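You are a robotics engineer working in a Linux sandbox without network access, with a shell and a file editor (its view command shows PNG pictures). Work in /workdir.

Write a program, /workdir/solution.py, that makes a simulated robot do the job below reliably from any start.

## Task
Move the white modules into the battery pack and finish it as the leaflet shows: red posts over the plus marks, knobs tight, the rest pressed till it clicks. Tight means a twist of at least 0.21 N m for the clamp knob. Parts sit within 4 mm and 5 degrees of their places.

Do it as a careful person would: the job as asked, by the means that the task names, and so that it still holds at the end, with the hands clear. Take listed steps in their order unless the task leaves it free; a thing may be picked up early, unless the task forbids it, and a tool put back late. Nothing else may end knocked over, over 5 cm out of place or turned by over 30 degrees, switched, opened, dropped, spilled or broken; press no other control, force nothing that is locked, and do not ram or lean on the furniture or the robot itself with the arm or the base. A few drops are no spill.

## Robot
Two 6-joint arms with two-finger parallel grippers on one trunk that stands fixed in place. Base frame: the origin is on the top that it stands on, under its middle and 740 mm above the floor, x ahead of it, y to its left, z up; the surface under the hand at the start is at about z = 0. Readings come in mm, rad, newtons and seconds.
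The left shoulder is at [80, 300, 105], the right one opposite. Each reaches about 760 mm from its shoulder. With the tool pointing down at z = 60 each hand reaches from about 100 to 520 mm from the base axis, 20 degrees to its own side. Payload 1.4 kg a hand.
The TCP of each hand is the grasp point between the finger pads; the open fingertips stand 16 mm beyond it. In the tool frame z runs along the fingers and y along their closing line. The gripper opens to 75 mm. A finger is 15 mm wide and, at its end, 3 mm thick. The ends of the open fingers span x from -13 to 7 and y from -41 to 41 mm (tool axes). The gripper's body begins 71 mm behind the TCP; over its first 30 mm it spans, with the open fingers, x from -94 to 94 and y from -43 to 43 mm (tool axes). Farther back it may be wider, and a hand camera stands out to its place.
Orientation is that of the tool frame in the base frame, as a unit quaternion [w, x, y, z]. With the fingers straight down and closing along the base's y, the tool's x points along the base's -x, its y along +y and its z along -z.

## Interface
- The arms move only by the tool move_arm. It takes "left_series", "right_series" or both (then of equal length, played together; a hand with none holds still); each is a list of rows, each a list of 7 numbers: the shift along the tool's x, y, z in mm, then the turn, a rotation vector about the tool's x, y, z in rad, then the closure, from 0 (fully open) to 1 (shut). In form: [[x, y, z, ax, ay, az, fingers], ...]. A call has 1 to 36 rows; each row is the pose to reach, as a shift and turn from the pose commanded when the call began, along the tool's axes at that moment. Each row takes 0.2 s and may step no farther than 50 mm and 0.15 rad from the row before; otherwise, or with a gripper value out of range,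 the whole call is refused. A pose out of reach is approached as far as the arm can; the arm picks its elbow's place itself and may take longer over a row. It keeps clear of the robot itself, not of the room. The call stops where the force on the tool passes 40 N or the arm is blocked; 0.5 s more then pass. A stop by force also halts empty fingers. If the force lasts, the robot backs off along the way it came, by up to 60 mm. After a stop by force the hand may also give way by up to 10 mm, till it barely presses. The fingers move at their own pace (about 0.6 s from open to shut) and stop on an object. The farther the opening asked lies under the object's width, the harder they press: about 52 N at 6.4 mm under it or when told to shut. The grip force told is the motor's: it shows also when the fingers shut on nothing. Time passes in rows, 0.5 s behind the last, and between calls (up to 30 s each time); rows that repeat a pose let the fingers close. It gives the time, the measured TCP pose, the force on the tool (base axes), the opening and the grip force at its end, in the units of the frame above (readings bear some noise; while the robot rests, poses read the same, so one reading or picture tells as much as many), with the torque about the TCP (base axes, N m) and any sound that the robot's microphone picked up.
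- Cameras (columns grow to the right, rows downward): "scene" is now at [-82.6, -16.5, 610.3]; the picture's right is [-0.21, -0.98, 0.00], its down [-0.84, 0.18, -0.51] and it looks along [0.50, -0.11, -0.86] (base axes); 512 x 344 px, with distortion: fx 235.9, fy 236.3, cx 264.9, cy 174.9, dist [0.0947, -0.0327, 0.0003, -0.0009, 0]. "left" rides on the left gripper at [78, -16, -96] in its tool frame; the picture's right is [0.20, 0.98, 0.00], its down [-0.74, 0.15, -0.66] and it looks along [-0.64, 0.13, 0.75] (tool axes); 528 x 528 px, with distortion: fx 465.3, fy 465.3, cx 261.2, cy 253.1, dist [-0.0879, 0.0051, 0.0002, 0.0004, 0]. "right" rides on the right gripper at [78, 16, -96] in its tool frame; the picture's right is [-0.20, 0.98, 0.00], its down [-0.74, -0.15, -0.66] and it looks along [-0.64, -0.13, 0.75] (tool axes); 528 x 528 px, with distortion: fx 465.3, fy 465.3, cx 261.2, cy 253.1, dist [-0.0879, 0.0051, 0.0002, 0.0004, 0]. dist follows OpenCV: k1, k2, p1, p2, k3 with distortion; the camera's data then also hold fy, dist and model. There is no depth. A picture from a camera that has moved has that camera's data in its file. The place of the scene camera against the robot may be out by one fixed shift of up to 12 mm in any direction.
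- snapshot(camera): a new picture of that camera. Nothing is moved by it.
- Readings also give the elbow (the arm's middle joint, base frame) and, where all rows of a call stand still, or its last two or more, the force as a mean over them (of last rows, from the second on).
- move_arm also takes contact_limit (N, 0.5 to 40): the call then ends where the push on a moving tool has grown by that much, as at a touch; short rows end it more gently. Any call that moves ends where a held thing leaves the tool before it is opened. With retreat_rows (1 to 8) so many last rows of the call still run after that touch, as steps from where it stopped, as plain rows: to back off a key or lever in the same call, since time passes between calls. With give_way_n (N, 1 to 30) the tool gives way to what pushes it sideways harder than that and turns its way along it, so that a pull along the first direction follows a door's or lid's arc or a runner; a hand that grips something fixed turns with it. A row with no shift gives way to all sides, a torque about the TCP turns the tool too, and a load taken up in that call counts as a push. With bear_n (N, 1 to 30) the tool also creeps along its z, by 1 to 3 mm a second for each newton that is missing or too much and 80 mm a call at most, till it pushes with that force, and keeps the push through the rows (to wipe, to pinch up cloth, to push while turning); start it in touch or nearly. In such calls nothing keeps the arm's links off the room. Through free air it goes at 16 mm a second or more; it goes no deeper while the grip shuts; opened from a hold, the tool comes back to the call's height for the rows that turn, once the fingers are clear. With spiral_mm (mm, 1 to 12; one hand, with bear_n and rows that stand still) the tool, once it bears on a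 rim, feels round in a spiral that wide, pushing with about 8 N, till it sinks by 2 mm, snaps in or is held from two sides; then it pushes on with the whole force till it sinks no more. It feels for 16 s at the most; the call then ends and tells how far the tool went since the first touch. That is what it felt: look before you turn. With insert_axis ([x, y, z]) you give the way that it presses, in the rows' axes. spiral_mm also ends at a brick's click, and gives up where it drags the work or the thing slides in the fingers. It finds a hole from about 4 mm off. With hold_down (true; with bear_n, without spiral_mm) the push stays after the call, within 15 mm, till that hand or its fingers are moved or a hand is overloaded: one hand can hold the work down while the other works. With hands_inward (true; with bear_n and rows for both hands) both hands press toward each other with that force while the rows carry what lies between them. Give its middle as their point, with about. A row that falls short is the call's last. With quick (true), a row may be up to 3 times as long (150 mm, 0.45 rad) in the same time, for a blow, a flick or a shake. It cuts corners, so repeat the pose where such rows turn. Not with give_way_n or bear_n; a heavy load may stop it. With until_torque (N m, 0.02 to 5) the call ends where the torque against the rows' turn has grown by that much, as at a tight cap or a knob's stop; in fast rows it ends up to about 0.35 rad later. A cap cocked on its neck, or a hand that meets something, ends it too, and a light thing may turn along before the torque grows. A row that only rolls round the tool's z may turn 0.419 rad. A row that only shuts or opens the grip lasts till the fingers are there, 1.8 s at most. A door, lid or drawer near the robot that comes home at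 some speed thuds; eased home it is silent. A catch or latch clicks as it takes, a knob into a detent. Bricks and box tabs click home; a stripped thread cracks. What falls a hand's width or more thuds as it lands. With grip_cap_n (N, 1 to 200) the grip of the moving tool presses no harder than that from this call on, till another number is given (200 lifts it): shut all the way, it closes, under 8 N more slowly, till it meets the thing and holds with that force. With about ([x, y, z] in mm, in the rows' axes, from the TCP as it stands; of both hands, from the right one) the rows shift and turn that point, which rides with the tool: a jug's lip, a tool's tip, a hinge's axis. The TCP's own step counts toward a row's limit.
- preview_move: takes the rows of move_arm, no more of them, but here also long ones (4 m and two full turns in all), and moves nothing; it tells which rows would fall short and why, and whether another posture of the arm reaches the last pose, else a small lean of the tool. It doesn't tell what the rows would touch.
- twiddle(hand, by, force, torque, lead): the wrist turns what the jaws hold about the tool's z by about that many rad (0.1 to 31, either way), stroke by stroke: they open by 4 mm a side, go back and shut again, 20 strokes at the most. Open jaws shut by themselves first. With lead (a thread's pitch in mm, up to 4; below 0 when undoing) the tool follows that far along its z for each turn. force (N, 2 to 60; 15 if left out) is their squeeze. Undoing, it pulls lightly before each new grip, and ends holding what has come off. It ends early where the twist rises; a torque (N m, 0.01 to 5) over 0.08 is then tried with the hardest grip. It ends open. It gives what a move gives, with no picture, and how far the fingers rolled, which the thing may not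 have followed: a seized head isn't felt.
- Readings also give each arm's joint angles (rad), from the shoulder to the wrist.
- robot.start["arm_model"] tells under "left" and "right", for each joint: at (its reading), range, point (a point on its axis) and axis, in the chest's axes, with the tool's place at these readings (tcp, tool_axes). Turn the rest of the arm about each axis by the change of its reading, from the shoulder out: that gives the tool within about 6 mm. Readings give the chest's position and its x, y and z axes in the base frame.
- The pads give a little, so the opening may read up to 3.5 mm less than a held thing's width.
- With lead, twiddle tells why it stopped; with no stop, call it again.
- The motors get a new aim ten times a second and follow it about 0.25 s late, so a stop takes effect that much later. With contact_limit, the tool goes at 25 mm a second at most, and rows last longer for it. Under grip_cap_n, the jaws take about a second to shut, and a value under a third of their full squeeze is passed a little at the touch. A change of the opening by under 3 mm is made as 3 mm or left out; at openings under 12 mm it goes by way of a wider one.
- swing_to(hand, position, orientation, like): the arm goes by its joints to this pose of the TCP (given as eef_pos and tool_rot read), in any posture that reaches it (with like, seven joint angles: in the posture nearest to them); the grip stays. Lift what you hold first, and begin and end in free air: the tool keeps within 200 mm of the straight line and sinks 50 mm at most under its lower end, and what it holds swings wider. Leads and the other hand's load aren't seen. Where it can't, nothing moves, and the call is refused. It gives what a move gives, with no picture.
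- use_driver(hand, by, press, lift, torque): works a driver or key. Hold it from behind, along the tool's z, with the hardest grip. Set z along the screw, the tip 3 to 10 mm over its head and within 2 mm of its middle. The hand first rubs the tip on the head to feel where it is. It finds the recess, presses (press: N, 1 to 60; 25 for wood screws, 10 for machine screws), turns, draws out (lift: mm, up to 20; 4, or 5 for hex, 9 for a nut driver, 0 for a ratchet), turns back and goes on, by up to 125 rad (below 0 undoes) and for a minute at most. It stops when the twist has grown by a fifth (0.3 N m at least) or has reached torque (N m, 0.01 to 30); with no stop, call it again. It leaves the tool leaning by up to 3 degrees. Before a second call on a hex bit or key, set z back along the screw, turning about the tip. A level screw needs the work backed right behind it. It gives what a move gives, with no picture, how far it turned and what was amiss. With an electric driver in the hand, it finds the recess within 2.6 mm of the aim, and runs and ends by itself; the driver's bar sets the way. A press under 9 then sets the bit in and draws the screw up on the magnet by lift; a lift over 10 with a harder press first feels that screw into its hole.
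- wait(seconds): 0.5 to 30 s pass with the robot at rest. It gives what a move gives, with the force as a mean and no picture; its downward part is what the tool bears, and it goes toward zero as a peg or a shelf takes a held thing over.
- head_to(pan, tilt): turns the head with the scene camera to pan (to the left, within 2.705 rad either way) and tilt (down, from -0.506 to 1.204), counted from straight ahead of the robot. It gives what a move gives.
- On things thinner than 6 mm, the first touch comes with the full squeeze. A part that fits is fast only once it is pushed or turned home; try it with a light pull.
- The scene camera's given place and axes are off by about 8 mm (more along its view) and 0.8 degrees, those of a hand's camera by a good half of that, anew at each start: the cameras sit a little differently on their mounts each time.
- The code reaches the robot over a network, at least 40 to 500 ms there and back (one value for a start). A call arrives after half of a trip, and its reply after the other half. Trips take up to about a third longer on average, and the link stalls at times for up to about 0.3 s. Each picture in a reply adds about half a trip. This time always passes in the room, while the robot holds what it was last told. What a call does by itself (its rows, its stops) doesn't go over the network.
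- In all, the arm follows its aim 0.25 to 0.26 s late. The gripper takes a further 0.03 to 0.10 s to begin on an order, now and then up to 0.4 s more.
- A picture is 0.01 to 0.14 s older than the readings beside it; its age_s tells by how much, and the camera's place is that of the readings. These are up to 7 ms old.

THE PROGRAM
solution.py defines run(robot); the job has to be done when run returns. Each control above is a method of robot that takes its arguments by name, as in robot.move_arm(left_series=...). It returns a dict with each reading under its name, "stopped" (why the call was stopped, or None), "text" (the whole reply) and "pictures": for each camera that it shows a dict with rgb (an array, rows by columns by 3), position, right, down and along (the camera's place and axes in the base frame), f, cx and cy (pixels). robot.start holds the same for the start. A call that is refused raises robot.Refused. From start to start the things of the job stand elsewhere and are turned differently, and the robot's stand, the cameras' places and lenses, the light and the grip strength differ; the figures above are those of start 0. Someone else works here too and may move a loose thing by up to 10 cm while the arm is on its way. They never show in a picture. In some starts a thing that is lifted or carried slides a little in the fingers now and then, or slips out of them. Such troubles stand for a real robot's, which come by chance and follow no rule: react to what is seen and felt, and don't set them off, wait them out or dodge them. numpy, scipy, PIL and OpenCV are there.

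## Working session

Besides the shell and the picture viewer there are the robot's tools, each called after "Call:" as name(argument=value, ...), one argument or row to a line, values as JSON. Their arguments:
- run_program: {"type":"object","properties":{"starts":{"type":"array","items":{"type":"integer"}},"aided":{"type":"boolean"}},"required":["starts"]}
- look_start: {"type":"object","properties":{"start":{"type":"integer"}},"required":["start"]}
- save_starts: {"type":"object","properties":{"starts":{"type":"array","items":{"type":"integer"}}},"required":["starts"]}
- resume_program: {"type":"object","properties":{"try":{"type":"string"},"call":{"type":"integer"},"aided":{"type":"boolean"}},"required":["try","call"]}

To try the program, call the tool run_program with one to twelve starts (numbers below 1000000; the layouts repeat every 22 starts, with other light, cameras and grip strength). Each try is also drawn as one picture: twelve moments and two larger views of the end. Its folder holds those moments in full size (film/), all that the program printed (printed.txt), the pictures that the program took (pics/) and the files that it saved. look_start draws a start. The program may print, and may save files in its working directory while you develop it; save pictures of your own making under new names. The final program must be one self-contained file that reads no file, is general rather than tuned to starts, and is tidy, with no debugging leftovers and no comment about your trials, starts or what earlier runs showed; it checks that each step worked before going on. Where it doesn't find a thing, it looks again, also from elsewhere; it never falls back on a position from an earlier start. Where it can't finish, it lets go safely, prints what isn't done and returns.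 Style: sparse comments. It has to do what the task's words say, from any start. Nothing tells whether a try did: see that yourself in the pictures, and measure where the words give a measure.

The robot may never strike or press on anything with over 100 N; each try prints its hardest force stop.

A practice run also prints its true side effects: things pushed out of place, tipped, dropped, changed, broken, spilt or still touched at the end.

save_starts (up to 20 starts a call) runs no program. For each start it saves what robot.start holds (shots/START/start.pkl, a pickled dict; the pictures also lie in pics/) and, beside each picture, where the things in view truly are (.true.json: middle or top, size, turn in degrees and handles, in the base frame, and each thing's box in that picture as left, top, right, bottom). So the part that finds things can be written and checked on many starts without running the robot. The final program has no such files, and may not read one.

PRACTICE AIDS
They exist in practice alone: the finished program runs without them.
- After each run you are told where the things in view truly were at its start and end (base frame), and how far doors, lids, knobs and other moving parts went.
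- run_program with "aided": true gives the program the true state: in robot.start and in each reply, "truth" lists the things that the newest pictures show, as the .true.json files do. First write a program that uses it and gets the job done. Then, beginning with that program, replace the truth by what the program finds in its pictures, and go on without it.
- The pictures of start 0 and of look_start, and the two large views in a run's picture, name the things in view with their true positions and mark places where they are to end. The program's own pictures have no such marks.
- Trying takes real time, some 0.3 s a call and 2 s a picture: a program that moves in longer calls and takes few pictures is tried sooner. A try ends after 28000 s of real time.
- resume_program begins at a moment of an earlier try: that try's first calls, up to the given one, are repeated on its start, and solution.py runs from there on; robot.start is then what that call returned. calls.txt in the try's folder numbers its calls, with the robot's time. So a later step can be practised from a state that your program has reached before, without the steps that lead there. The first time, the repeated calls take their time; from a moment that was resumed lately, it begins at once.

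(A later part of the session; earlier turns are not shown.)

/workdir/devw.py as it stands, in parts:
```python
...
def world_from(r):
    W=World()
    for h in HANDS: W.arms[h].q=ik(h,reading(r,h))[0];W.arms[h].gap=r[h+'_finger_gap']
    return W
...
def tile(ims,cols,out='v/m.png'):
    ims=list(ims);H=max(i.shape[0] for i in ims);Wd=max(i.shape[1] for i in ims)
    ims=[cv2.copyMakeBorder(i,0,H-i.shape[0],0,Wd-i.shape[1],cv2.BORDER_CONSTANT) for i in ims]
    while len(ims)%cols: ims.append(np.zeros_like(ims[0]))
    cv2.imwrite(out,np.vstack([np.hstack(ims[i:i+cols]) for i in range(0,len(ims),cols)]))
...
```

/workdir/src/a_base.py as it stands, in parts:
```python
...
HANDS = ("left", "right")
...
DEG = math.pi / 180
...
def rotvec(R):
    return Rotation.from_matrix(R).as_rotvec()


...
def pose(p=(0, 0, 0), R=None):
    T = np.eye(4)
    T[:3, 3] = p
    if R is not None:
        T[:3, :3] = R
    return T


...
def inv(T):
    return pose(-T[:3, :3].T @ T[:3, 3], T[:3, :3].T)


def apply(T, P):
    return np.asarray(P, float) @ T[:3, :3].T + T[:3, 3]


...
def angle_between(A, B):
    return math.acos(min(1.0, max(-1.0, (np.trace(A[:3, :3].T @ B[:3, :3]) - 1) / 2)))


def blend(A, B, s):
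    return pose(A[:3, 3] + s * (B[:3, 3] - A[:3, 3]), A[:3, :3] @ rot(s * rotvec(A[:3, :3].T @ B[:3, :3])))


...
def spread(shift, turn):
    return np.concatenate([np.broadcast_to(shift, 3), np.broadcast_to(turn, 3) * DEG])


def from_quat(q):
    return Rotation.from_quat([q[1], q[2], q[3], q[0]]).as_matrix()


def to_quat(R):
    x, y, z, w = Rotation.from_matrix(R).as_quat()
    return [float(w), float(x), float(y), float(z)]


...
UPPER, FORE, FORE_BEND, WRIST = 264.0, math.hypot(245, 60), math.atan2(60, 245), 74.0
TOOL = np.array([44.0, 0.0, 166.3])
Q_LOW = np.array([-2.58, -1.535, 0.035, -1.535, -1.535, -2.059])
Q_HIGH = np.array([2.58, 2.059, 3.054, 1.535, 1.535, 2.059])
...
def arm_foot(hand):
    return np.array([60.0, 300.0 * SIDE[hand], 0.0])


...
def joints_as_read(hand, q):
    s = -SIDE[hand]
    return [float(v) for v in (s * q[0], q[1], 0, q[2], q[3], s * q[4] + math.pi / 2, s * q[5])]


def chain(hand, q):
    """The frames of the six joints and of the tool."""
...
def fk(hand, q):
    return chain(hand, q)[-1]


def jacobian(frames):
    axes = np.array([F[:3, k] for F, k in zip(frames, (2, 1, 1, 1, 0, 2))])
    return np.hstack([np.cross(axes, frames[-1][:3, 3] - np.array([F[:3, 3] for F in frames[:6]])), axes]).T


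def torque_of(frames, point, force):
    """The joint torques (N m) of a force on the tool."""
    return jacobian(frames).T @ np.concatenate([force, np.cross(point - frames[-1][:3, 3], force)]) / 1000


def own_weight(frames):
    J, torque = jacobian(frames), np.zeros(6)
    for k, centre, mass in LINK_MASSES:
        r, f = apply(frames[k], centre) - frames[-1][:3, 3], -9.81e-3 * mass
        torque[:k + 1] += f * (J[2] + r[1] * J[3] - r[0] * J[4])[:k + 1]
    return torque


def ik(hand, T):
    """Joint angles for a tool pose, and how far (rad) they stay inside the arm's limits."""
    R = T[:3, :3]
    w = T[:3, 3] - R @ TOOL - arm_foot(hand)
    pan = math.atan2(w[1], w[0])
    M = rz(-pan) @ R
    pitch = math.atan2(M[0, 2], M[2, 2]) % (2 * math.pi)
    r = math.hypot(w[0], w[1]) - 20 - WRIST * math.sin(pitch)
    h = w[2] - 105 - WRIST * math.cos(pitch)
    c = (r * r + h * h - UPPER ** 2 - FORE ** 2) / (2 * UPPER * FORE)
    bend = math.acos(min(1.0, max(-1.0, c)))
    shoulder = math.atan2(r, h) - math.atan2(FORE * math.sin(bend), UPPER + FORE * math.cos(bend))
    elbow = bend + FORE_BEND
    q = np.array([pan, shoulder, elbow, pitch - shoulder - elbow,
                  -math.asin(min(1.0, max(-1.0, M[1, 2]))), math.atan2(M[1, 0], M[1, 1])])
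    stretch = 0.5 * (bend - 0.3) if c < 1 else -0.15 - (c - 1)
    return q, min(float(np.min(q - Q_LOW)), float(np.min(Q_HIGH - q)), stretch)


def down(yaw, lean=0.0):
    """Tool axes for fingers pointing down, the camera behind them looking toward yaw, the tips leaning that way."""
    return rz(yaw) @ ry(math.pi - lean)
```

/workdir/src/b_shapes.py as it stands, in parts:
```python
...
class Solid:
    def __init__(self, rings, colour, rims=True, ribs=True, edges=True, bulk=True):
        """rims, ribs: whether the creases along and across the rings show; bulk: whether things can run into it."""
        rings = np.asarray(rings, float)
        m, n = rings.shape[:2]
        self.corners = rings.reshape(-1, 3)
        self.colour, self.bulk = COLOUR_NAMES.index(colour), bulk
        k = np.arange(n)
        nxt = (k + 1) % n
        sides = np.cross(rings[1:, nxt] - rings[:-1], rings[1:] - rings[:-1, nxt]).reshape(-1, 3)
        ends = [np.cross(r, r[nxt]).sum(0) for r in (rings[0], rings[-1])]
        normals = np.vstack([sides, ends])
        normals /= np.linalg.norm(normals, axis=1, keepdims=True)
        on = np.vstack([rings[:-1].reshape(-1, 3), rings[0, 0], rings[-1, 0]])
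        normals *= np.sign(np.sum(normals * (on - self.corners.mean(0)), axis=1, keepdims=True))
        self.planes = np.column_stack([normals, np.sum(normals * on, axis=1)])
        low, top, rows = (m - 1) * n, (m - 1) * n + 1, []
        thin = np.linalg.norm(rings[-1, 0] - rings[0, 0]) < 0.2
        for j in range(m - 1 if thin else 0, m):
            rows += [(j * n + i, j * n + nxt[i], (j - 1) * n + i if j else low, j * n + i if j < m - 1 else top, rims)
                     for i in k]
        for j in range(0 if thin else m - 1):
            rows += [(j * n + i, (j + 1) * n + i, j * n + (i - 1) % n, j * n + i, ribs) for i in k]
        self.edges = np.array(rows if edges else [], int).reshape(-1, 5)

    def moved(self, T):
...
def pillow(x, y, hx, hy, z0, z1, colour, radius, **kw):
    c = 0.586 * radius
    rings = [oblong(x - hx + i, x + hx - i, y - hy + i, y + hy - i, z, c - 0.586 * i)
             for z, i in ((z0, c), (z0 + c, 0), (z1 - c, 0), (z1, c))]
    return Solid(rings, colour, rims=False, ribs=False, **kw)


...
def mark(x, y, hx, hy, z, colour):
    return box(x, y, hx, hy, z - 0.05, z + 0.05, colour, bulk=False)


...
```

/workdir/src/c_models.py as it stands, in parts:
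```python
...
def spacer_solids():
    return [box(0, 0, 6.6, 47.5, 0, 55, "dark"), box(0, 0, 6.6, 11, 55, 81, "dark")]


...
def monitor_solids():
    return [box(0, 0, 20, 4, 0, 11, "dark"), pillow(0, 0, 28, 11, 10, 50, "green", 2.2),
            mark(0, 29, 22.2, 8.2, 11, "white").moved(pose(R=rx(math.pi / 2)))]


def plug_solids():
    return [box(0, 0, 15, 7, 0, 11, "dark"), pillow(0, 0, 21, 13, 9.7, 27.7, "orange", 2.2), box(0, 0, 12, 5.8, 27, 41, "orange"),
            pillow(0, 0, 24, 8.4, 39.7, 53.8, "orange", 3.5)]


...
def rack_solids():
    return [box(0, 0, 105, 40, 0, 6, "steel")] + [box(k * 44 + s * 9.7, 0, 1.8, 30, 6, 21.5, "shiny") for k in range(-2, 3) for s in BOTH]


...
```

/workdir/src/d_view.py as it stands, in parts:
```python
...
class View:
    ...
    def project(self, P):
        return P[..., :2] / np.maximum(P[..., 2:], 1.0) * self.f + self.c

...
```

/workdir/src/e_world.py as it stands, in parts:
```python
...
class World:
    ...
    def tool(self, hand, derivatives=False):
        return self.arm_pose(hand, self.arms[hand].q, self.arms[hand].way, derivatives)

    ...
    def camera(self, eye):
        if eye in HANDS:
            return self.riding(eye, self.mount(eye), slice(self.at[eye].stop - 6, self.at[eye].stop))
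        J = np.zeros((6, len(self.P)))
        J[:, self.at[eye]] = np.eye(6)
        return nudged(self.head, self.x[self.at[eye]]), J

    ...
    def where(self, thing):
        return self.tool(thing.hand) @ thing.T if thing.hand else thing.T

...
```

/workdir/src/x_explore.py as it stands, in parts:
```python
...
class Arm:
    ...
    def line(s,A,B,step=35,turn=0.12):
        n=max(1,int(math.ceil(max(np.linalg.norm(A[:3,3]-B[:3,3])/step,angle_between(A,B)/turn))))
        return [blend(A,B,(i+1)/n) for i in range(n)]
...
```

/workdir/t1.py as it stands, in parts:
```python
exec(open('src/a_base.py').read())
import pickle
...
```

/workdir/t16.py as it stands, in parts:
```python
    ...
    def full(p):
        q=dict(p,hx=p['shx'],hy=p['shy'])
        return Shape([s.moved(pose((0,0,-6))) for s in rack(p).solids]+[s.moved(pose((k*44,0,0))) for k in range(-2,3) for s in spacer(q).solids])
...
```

View /workdir/v/m.png

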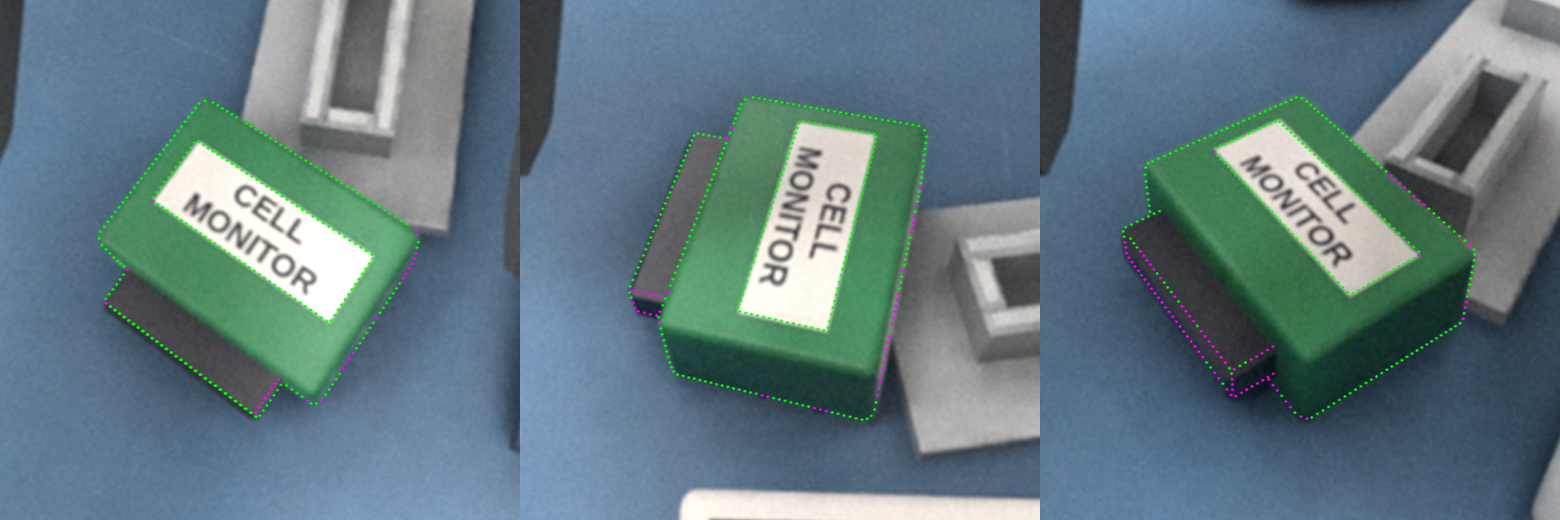

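```bash
cd /workdir; export OMP_NUM_THREADS=1 OPENBLAS_NUM_THREADS=1; python - <<'E'
s=open('src/c_models.py').read()
def rep(a,b):
    global s
    assert a in s,a
    s=s.replace(a,b)
rep('pillow(0, 0, 28, 11, 10, 50, "green", 2.2)','pillow(0, 0, 28.2, 10.9, 9.3, 49.2, "green", 2.2)')
rep('mark(0, 29, 22.2, 8.2, 11, "white")','mark(0, 31.2, 23, 8.2, 10.9, "white")')
rep('pillow(0, 0, 21, 13, 9.7, 27.7, "orange", 2.2), box(0, 0, 12, 5.8, 27, 41','pillow(0, 0, 21.05, 12.9, 9.4, 27.4, "orange", 2.2), box(0, 0, 12, 5.7, 27, 41')
rep('39.7, 53.8','39.5, 53.7')
rep('box(0, 0, 6.6, 47.5, 0, 55, "dark"), box(0, 0, 6.6, 11, 55, 81, "dark")','box(0, 0, 6.6, 47.4, 0, 54.6, "dark"), box(0, 0, 6.6, 11, 54.6, 80.6, "dark")')
rep('s * 9.7, 0, 1.8, 30, 6, 21.5','s * 9.9, 0, 1.7, 30, 6, 21.6')
open('src/c_models.py','w').write(s)
E
cat > t18.py <<'E'
exec(open('devw.py').read())
ims=[]
L=[]
for s in (3,10):
    st,calls=pickle.load(open(f'runs/005_start{s}/log.pkl','rb'))
    print([(i,c[1].get('camera')) for i,c in enumerate(calls) if c[0]=='snapshot'])
for s in (0,4,7,12):
    d=pickle.load(open(f'shots/{s}/start.pkl','rb'));W=world_from(d)
    v=View(d['pictures']['scene']);W.aim('scene',v);C=W.camera('scene')[0]
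    for h in HANDS:
        T=W.tool(h);c=v.project(apply(inv(C)@T,(0,0,-110)))
        if not(30<c[0]<480 and 0<c[1]<340): continue
        S=4;im=cv2.resize((255*(np.clip(v.rgb,0,255)/255)**0.6).astype(np.uint8)[:,:,::-1].copy(),None,fx=S,fy=S,interpolation=cv2.INTER_CUBIC)
        for (x0,x1,y,z0,z1),col in (((-94,94,43,-101,-71),(0,255,255)),((-96,12,75,-100,-63),(0,255,0)),((-80,-8,36,-170,-100),(255,0,255))):
            P=np.array([(x,yy,z) for z in (z0,z1) for x,yy in ((x0,-y),(x1,-y),(x1,y),(x0,y))],float);uv=((v.project(apply(inv(C)@T,P))+0.5)*S).astype(int)
            for a,b in [(i,(i+1)%4) for i in range(4)]+[(4+i,4+(i+1)%4) for i in range(4)]+[(i,i+4) for i in range(4)]: cv2.line(im,tuple(uv[a]),tuple(uv[b]),col,1)
        c=(c*S).astype(int);ims.append(cv2.copyMakeBorder(im,250,250,250,250,0)[c[1]:c[1]+500,c[0]:c[0]+500])
tile(ims[:6],3)
E
python t18.py
```

```text
[(2, 'left'), (4, 'left'), (6, 'left'), (8, 'left'), (10, 'left'), (12, 'left'), (15, 'right'), (17, 'right'), (19, 'right'), (21, 'right'), (23, 'right'), (25, 'right'), (28, 'scene'), (31, 'left'), (34, 'left'), (37, 'left'), (40, 'left'), (43, 'left'), (46, 'left'), (49, 'left'), (52, 'left'), (55, 'left'), (58, 'left'), (61, 'left'), (64, 'left'), (67, 'left'), (70, 'left'), (73, 'left'), (76, 'left'), (79, 'left'), (82, 'left'), (85, 'left'), (88, 'left'), (91, 'left'), (94, 'left'), (97, 'left'), (100, 'left'), (104, 'right'), (107, 'right'), (110, 'right'), (113, 'right'), (116, 'right'), (119, 'right'), (122, 'right'), (125, 'right'), (128, 'right'), (131, 'right'), (134, 'right'), (137, 'right'), (140, 'right'), (143, 'right'), (146, 'right'), (149, 'right'), (152, 'right'), (155, 'right'), (158, 'right'), (161, 'right'), (164, 'right'), (167, 'right'), (170, 'right'), (173, 'right')]
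[(2, 'left'), (4, 'left'), (6, 'left'), (8, 'left'), (10, 'left'), (12, 'left'), (15, 'right'), (17, 'right'), (19, 'right'), (21, 'right'), (23, 'right'), (25, 'right'), (28, 'scene'), (32, 'left'), (35, 'left'), (38, 'left'), (41, 'left'), (44, 'left'), (47, 'left'), (50, 'left'), (53, 'left'), (56, 'left'), (59, 'left'), (62, 'left'), (65, 'left'), (68, 'left'), (71, 'left'), (74, 'left'), (77, 'left'), (80, 'left'), (83, 'left'), (86, 'left'), (89, 'left'), (92, 'left'), (95, 'left'), (98, 'left'), (101, 'left'), (105, 'right'), (108, 'right'), (111, 'right'), (114, 'right'), (117, 'right'), (120, 'right'), (123, 'right'), (126, 'right'), (129, 'right'), (132, 'right'), (135, 'right'), (138, 'right'), (141, 'right'), (144, 'right'), (147, 'right'), (150, 'right'), (153, 'right'), (156, 'right'), (159, 'right'), (162, 'right'), (165, 'right'), (168, 'right'), (171, 'right'), (174, 'right')]
```

View /workdir/v/m.png

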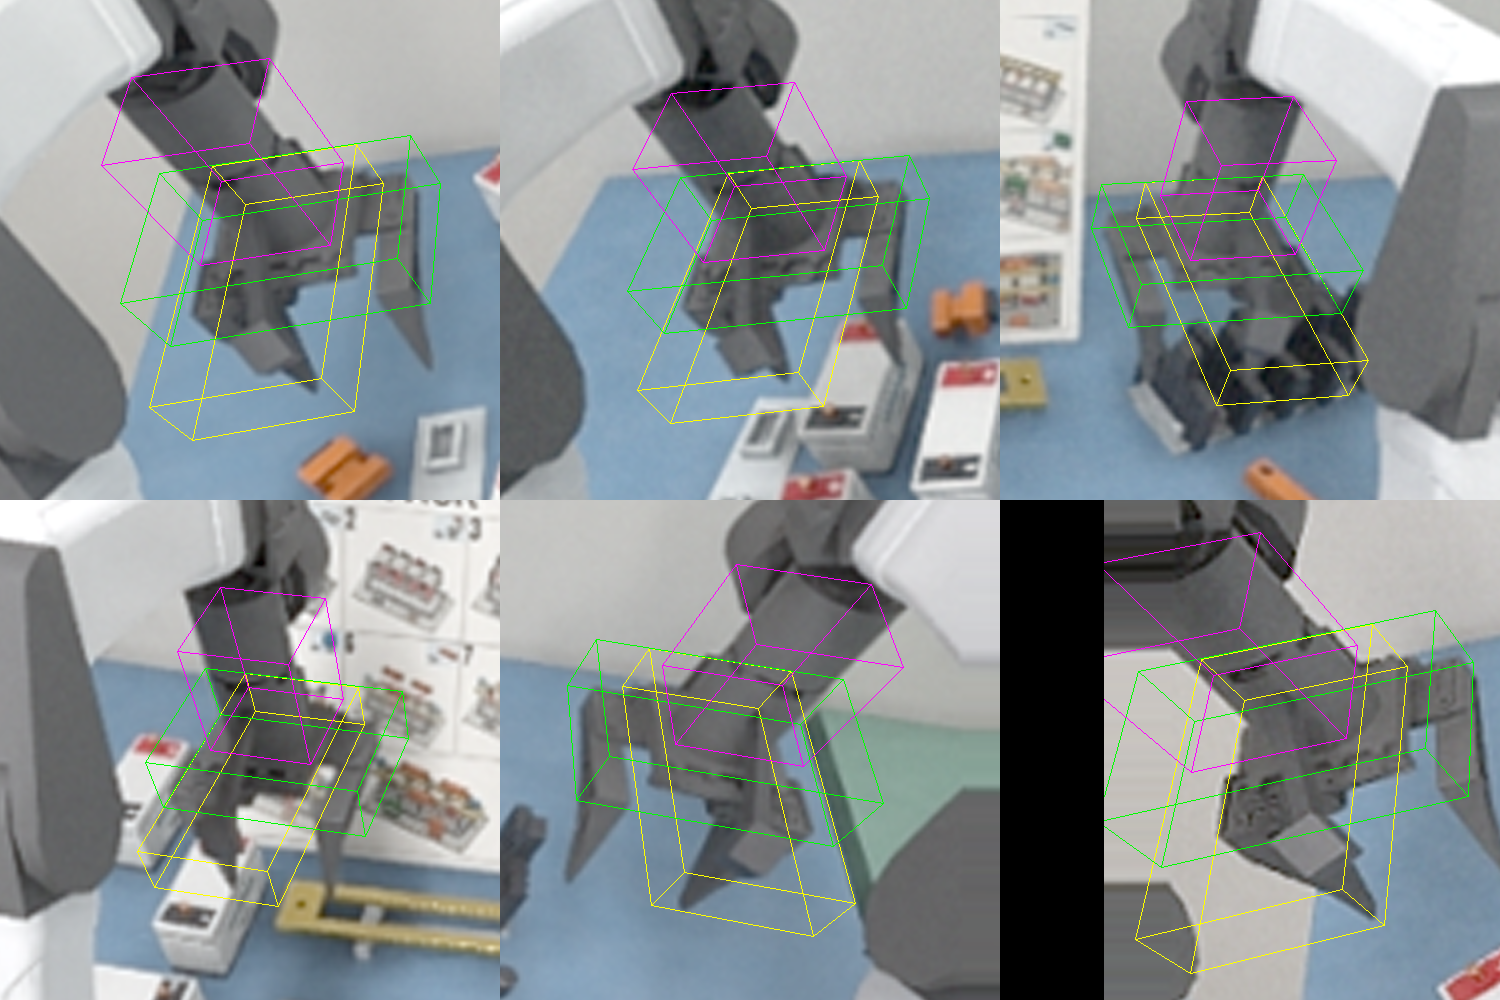

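```bash
cd /workdir; export OMP_NUM_THREADS=1 OPENBLAS_NUM_THREADS=1; python - <<'E'
s=open('src/a_base.py').read()
a=s.index('def ik(hand, T):');b=s.index('def down(')
s=s[:a]+'''def ik(hand, T, offset=0.0):
    """Joint angles, less an offset, for tool poses, and how far (rad) they stay inside the arm's limits."""
    R = T[..., :3, :3]
    x, y, z = np.moveaxis(T[..., :3, 3] - R @ TOOL - arm_foot(hand), -1, 0)
    pan = np.arctan2(y, x)
    c, s = np.cos(pan)[..., None], np.sin(pan)[..., None]
    ahead, aside = c * R[..., 0, :] + s * R[..., 1, :], c * R[..., 1, :] - s * R[..., 0, :]
    pitch = np.arctan2(ahead[..., 2], R[..., 2, 2]) % (2 * math.pi)
    r, h = np.hypot(x, y) - 20 - WRIST * np.sin(pitch), z - 105 - WRIST * np.cos(pitch)
    span = (r * r + h * h - UPPER ** 2 - FORE ** 2) / (2 * UPPER * FORE)
    bend = np.arccos(np.clip(span, -1, 1))
    shoulder = np.arctan2(r, h) - np.arctan2(FORE * np.sin(bend), UPPER + FORE * np.cos(bend))
    elbow = bend + FORE_BEND
    q = np.stack([pan, shoulder, elbow, pitch - shoulder - elbow, -np.arcsin(np.clip(aside[..., 2], -1, 1)),
                  np.arctan2(aside[..., 0], aside[..., 1])], -1) - offset
    stretch = 0.5 * (bend - 0.3) - np.maximum(span - 1, 0)
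    return q, np.minimum(np.minimum(q - Q_LOW, Q_HIGH - q).min(-1), stretch)


'''+s[b:]
open('src/a_base.py','w').write(s)

s=open('src/b_shapes.py').read()
s=s.replace('''        self.edges = np.array(rows if edges else [], int).reshape(-1, 5)
''','''        self.wires = np.array(rows, int)[:, :2]
        self.edges = np.array(rows if edges else [], int).reshape(-1, 5)
''')
s+='''
    @functools.cached_property
    def body(self):
        """Points along the edges of the bulky solids, these solids' planes, and where each solid's planes begin."""
        solids, points = [s for s in self.solids if s.bulk], []
        for solid in solids:
            for a, b in solid.corners[solid.wires]:
                points.append(np.linspace(a, b, int(np.linalg.norm(b - a) / 7) + 2))
        points = np.vstack(points)
        points = points[np.unique(np.round(points / 1.5), axis=0, return_index=True)[1]]
        return points, np.vstack([s.planes for s in solids]), np.cumsum([0] + [len(s.planes) for s in solids[:-1]])

    def distance(self, P, most):
        """At most the distance from the nearest of these points; below 0 for one inside."""
        P = P[np.all((P > self.low - most) & (P < self.high + most), axis=1)]
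        if not len(P):
            return most
        _, planes, first = self.body
        return min(most, np.maximum.reduceat(planes[:, :3] @ P.T - planes[:, 3:], first).min())


def gap_between(a, A, b, B, most):
    if np.linalg.norm(apply(A, a.middle) - apply(B, b.middle)) > a.radius + b.radius + most:
        return most
    M = inv(A) @ B
    hull = apply(M, b.hull)
    if np.any(hull.min(0) > a.high + most) or np.any(hull.max(0) < a.low - most):
        return most
    return min(a.distance(apply(M, b.body[0]), most), b.distance(apply(inv(M), a.body[0]), most))
'''
open('src/b_shapes.py','w').write(s)
E
cat > src/g_arm.py <<'E'


# Driving an arm: its joints are soft and stick, so each is led by what it is expected to trail.

STIFFNESS = np.array([80.0, 80.0, 80.0, 10.0, 10.0, 10.0])
LEAD = np.array([0.0, 0.0, 0.0, 0.6, 0.6, 0.5])
AIM_NOISE = spread(0.55, 0.115)
FULL_GAP = 75.0


class Trouble(Exception):
    pass


class Lag:
    """Learns how far each joint rests short of its command, by its load and the way it moved last."""

    def __init__(self):
        self.x = np.zeros((6, 6))
        self.x[:, 2] = np.array([0.45, 0.9, 1.1, 1.35, 1.05, 0.75]) * DEG
        self.x[1:3, 3] = 0.02 * DEG
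        sd = np.column_stack([np.full(6, 0.25), 3 / STIFFNESS, [0.15, 0.35, 0.35, 0.35, 0.3, 0.25], 3 / STIFFNESS,
                              np.full(6, 0.1), np.full(6, 0.08)]) * DEG
        self.local = sd[:, 4:]
        self.P = np.array([np.diag(row ** 2) for row in sd])
        self.at = np.zeros(6)

    @staticmethod
    def terms(weight, way):
        return np.column_stack([np.ones(6), weight, way, way * np.abs(weight), np.ones(6), way])

    def expected(self, weight, way):
        return np.sum(self.x * self.terms(weight, way), axis=1)

    def learn(self, q, weight, way, lag, noise):
        keep, self.at = math.exp(-np.abs(q - self.at).max() / 0.6 - 0.02), q
        fade = np.array([1, 1, 1, 1, keep, keep])
        self.x *= fade
        self.P *= np.outer(fade, fade)
        self.P[:, [4, 5], [4, 5]] += self.local ** 2 * (1 - keep ** 2)
        for j in np.flatnonzero(way):
            h = self.terms(weight, way)[j]
            gain, miss = self.P[j] @ h, lag[j] - h @ self.x[j]
            variance = h @ gain + noise[j]
            variance *= max(1.0, abs(miss) / (2 * math.sqrt(variance)))
            self.x[j] += gain * miss / variance
            self.P[j] -= np.outer(gain, gain) / variance


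def eased(count):
    t = np.arange(1, count + 1) / count
    return t * t * (3 - 2 * t)


def ways_along(path):
    """The way in which each joint is to be led in each row of a path, and how far it goes after its last turn."""
    way, extreme, turn, ways = np.zeros(6), path[0], path[0], []
    for q in list(path[2:]) + [path[-1]]:
        moved = q - extreme
        turning = (np.abs(moved) > 0.06 * DEG) & (np.sign(moved) != way)
        way, turn = np.where(turning, np.sign(moved), way), np.where(turning, extreme, turn)
        extreme = np.where(moved * way > 0, q, extreme)
        ways.append(way)
    return np.array(ways), np.where(turn == path[0], np.inf, np.abs(extreme - turn))


class Arm:
    def __init__(self, robot, world, hand):
        self.robot, self.world, self.hand = robot, world, hand
        self.posture, self.lag = world.arms[hand], Lag()
        self.closure, self.push, self.push_at = 0.0, 0.0, np.zeros(3)
        self.sounds, self.other = [], None
        self.read(robot.start)
        self.command = self.reading

    def read(self, reply):
        self.reading = pose(reply[self.hand + "_eef_pos"], from_quat(reply[self.hand + "_tool_rot"]))
        self.posture.q = ik(self.hand, self.reading)[0]
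        self.posture.gap = float(reply[self.hand + "_finger_gap"])

    def call(self, name, **arguments):
        reply = getattr(self.robot, name)(**arguments)
        self.read(reply)
        self.other.read(reply)
        self.sounds += sounds_in(reply)
        return reply

    @property
    def tool(self):
        return self.world.tool(self.hand)

    def anchor(self):
        """Makes the commanded pose a known one, after a call that has left it unknown."""
        self.push, self.posture.push = 0.0, np.zeros(6)
        T = fk(self.hand, self.led(self.posture.q, np.zeros(6), 0.0)[0])
        self.call("swing_to", hand=self.hand, position=T[:3, 3].tolist(), orientation=to_quat(T[:3, :3]),
                  like=joints_as_read(self.hand, self.posture.q))
        self.command = T

    def led(self, q, way, push):
        """The command under which the joints rest at q, pushing down with that force."""
        frames = chain(self.hand, q)
        own, weight = own_weight(frames), self.posture.weight(frames)
        exerted = torque_of(frames, apply(frames[-1], self.push_at), np.array([0, 0, -push]))
        return q + self.lag.expected(weight, way) + (exerted + own - weight) / STIFFNESS, weight, exerted

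    def send(self, commands):
        poses, q = [self.command], ik(self.hand, self.command)[0]
        for target in commands:
            target = np.clip(target, Q_LOW + (0.01, 0.01, 0.4, 0.01, 0.01, 0.01), Q_HIGH - 0.01)
            T = fk(self.hand, target)
            parts = int(max(np.linalg.norm(T[:3, 3] - poses[-1][:3, 3]) / 46, angle_between(T, poses[-1]) / 0.135)) + 1
            poses += [blend(poses[-1], T, k / parts) for k in range(1, parts + 1)]
        for first in range(1, len(poses), 36):
            steps = [inv(self.command) @ T for T in poses[first:first + 36]]
            rows = [[*D[:3, 3].tolist(), *rotvec(D[:3, :3]).tolist(), self.closure] for D in steps]
            reply = self.call("move_arm", **{self.hand + "_series": rows})
            self.command = poses[first:first + 36][-1]
            short = any("out of reach" in key for key in reply)
            if reply["stopped"] or short:
                self.anchor()
            if reply["stopped"]:
                raise Trouble(f"the {self.hand} arm was stopped: {reply['stopped']}")

    def follow(self, path, push=0.0, touching=False):
        """Takes the joints through a path of readings, while the downward push goes over to that force."""
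        count = max(len(path), math.ceil(abs(push - self.push) / 4))
        path = np.array([self.posture.q] + list(path) + [path[-1]] * (count - len(path) + 2))
        pushes = self.push + (push - self.push) * np.minimum(np.arange(1, len(path)) / count, 1)
        ways, run = ways_along(path)
        commands = [self.led(q, way, force)[0] + LEAD * step
                    for q, way, force, step in zip(path[1:], ways, pushes, np.diff(path, axis=0))]
        resting, weight, exerted = self.led(path[-1], np.zeros(6), push)
        touching = touching or push or self.push
        self.push, self.posture.push = push, exerted
        self.send(commands + ([] if push else [resting]))
        self.posture.way = np.where(ways[-1] != 0, ways[-1], self.posture.way)
        if not touching:
            inverse = np.linalg.pinv(jacobian(chain(self.hand, path[-1])))
            lag = self.lag.expected(weight, ways[-1]) + path[-1] - self.posture.q
            self.lag.learn(path[-1], weight, ways[-1] * (run > 0.5 * DEG), lag, inverse ** 2 @ AIM_NOISE ** 2 + (0.05 * DEG) ** 2)

    def joints_for(self, T):
        return self.world.joints_for(self.hand, T, self.posture.way)

    def line(self, A, B, step=20.0):
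        count = math.ceil(1.5 * max(np.linalg.norm(B[:3, 3] - A[:3, 3]) / step, angle_between(A, B) / 0.08))
        return [self.joints_for(blend(A, B, s)) for s in eased(max(count, 3))]

    def move(self, T, step=20.0, **how):
        self.follow(self.line(self.tool, T, step), **how)

    def miss(self, T, points):
        """How far points that ride with the tool are from their places at pose T; height counts for less."""
        return float(np.linalg.norm((apply(self.tool, points) - apply(T, points)) * (1, 1, 0.5), axis=1).max())

    def settle(self, T, points, within, tries=5):
        for attempt in range(tries):
            if self.miss(T, points) < within * (1 + 0.15 * attempt):
                break
            self.move(T, 10)

    def grip(self, gap):
        self.closure = float(np.clip(1 - gap / FULL_GAP, 0, 1))
        reply = self.call("move_arm", **{self.hand + "_series": [[0.0] * 6 + [self.closure]]})
        if reply["stopped"]:
            self.anchor()


def sounds_in(reply):
    return [str(value) for key, value in reply.items() if "sound" in key or "heard" in key]
E
grep -rn -i "sound\|heard" runs/*/printed.txt | head -3; python - <<'E'
import pickle
st,calls=pickle.load(open('runs/005_start3/log.pkl','rb'))
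print(calls[1][2]['text']); print([k for k in calls[1][2]])
E
```

```text
t: 5.2
left_eef_pos: [377.0, 379.8, 258.4]
left_tool_rot: [0.471, -0.011, 0.882, 0.001]
left_contact_force: [1.1, -0.4, 2.4]
left_mean force: [1.29, 0.09, 2.63]
left_torque: [-0.06, 0.11, 0.1]
left_finger_gap: 75.0
left_grasp_force: 0.1
left_joint angles: [-0.368, -0.393, 0.0, 1.874, 0.709, 1.279, -0.192]
left_elbow: [-14.9, 271.0, 348.9]
right_eef_pos: [398.7, -292.4, 122.3]
right_tool_rot: [-0.006, 0.006, 1.0, 0.011]
right_contact_force: [-0.8, -0.6, 0.1]
right_mean force: [0.12, 0.24, 0.01]
right_torque: [0.0, -0.01, 0.01]
right_finger_gap: 75.0
right_grasp_force: 0.0
right_joint angles: [0.009, 0.447, 0.0, 1.29, 1.417, 1.55, 0.021]
right_elbow: [193.9, -298.9, 343.0]
left joints allow a turn about the tool's z of: [1.92, -2.269]
chest position: [0.0, -0.2, 105.1]
chest axes: [[1.0, 0.0, 0.0], [0.0, 1.0, 0.0], [0.0, 0.0, 1.0]]
head pan, tilt: [0.094, 0.958]
['stopped', 'text', 't', 'left_eef_pos', 'left_tool_rot', 'left_contact_force', 'left_mean force', 'left_torque', 'left_finger_gap', 'left_grasp_force', 'left_joint angles', 'left_elbow', 'right_eef_pos', 'right_tool_rot', 'right_contact_force', 'right_mean force', 'right_torque', 'right_finger_gap', 'right_grasp_force', 'right_joint angles', 'right_elbow', "left joints allow a turn about the tool's z of", 'chest position', 'chest axes', 'head pan, tilt', 'truth', 'pictures']
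```

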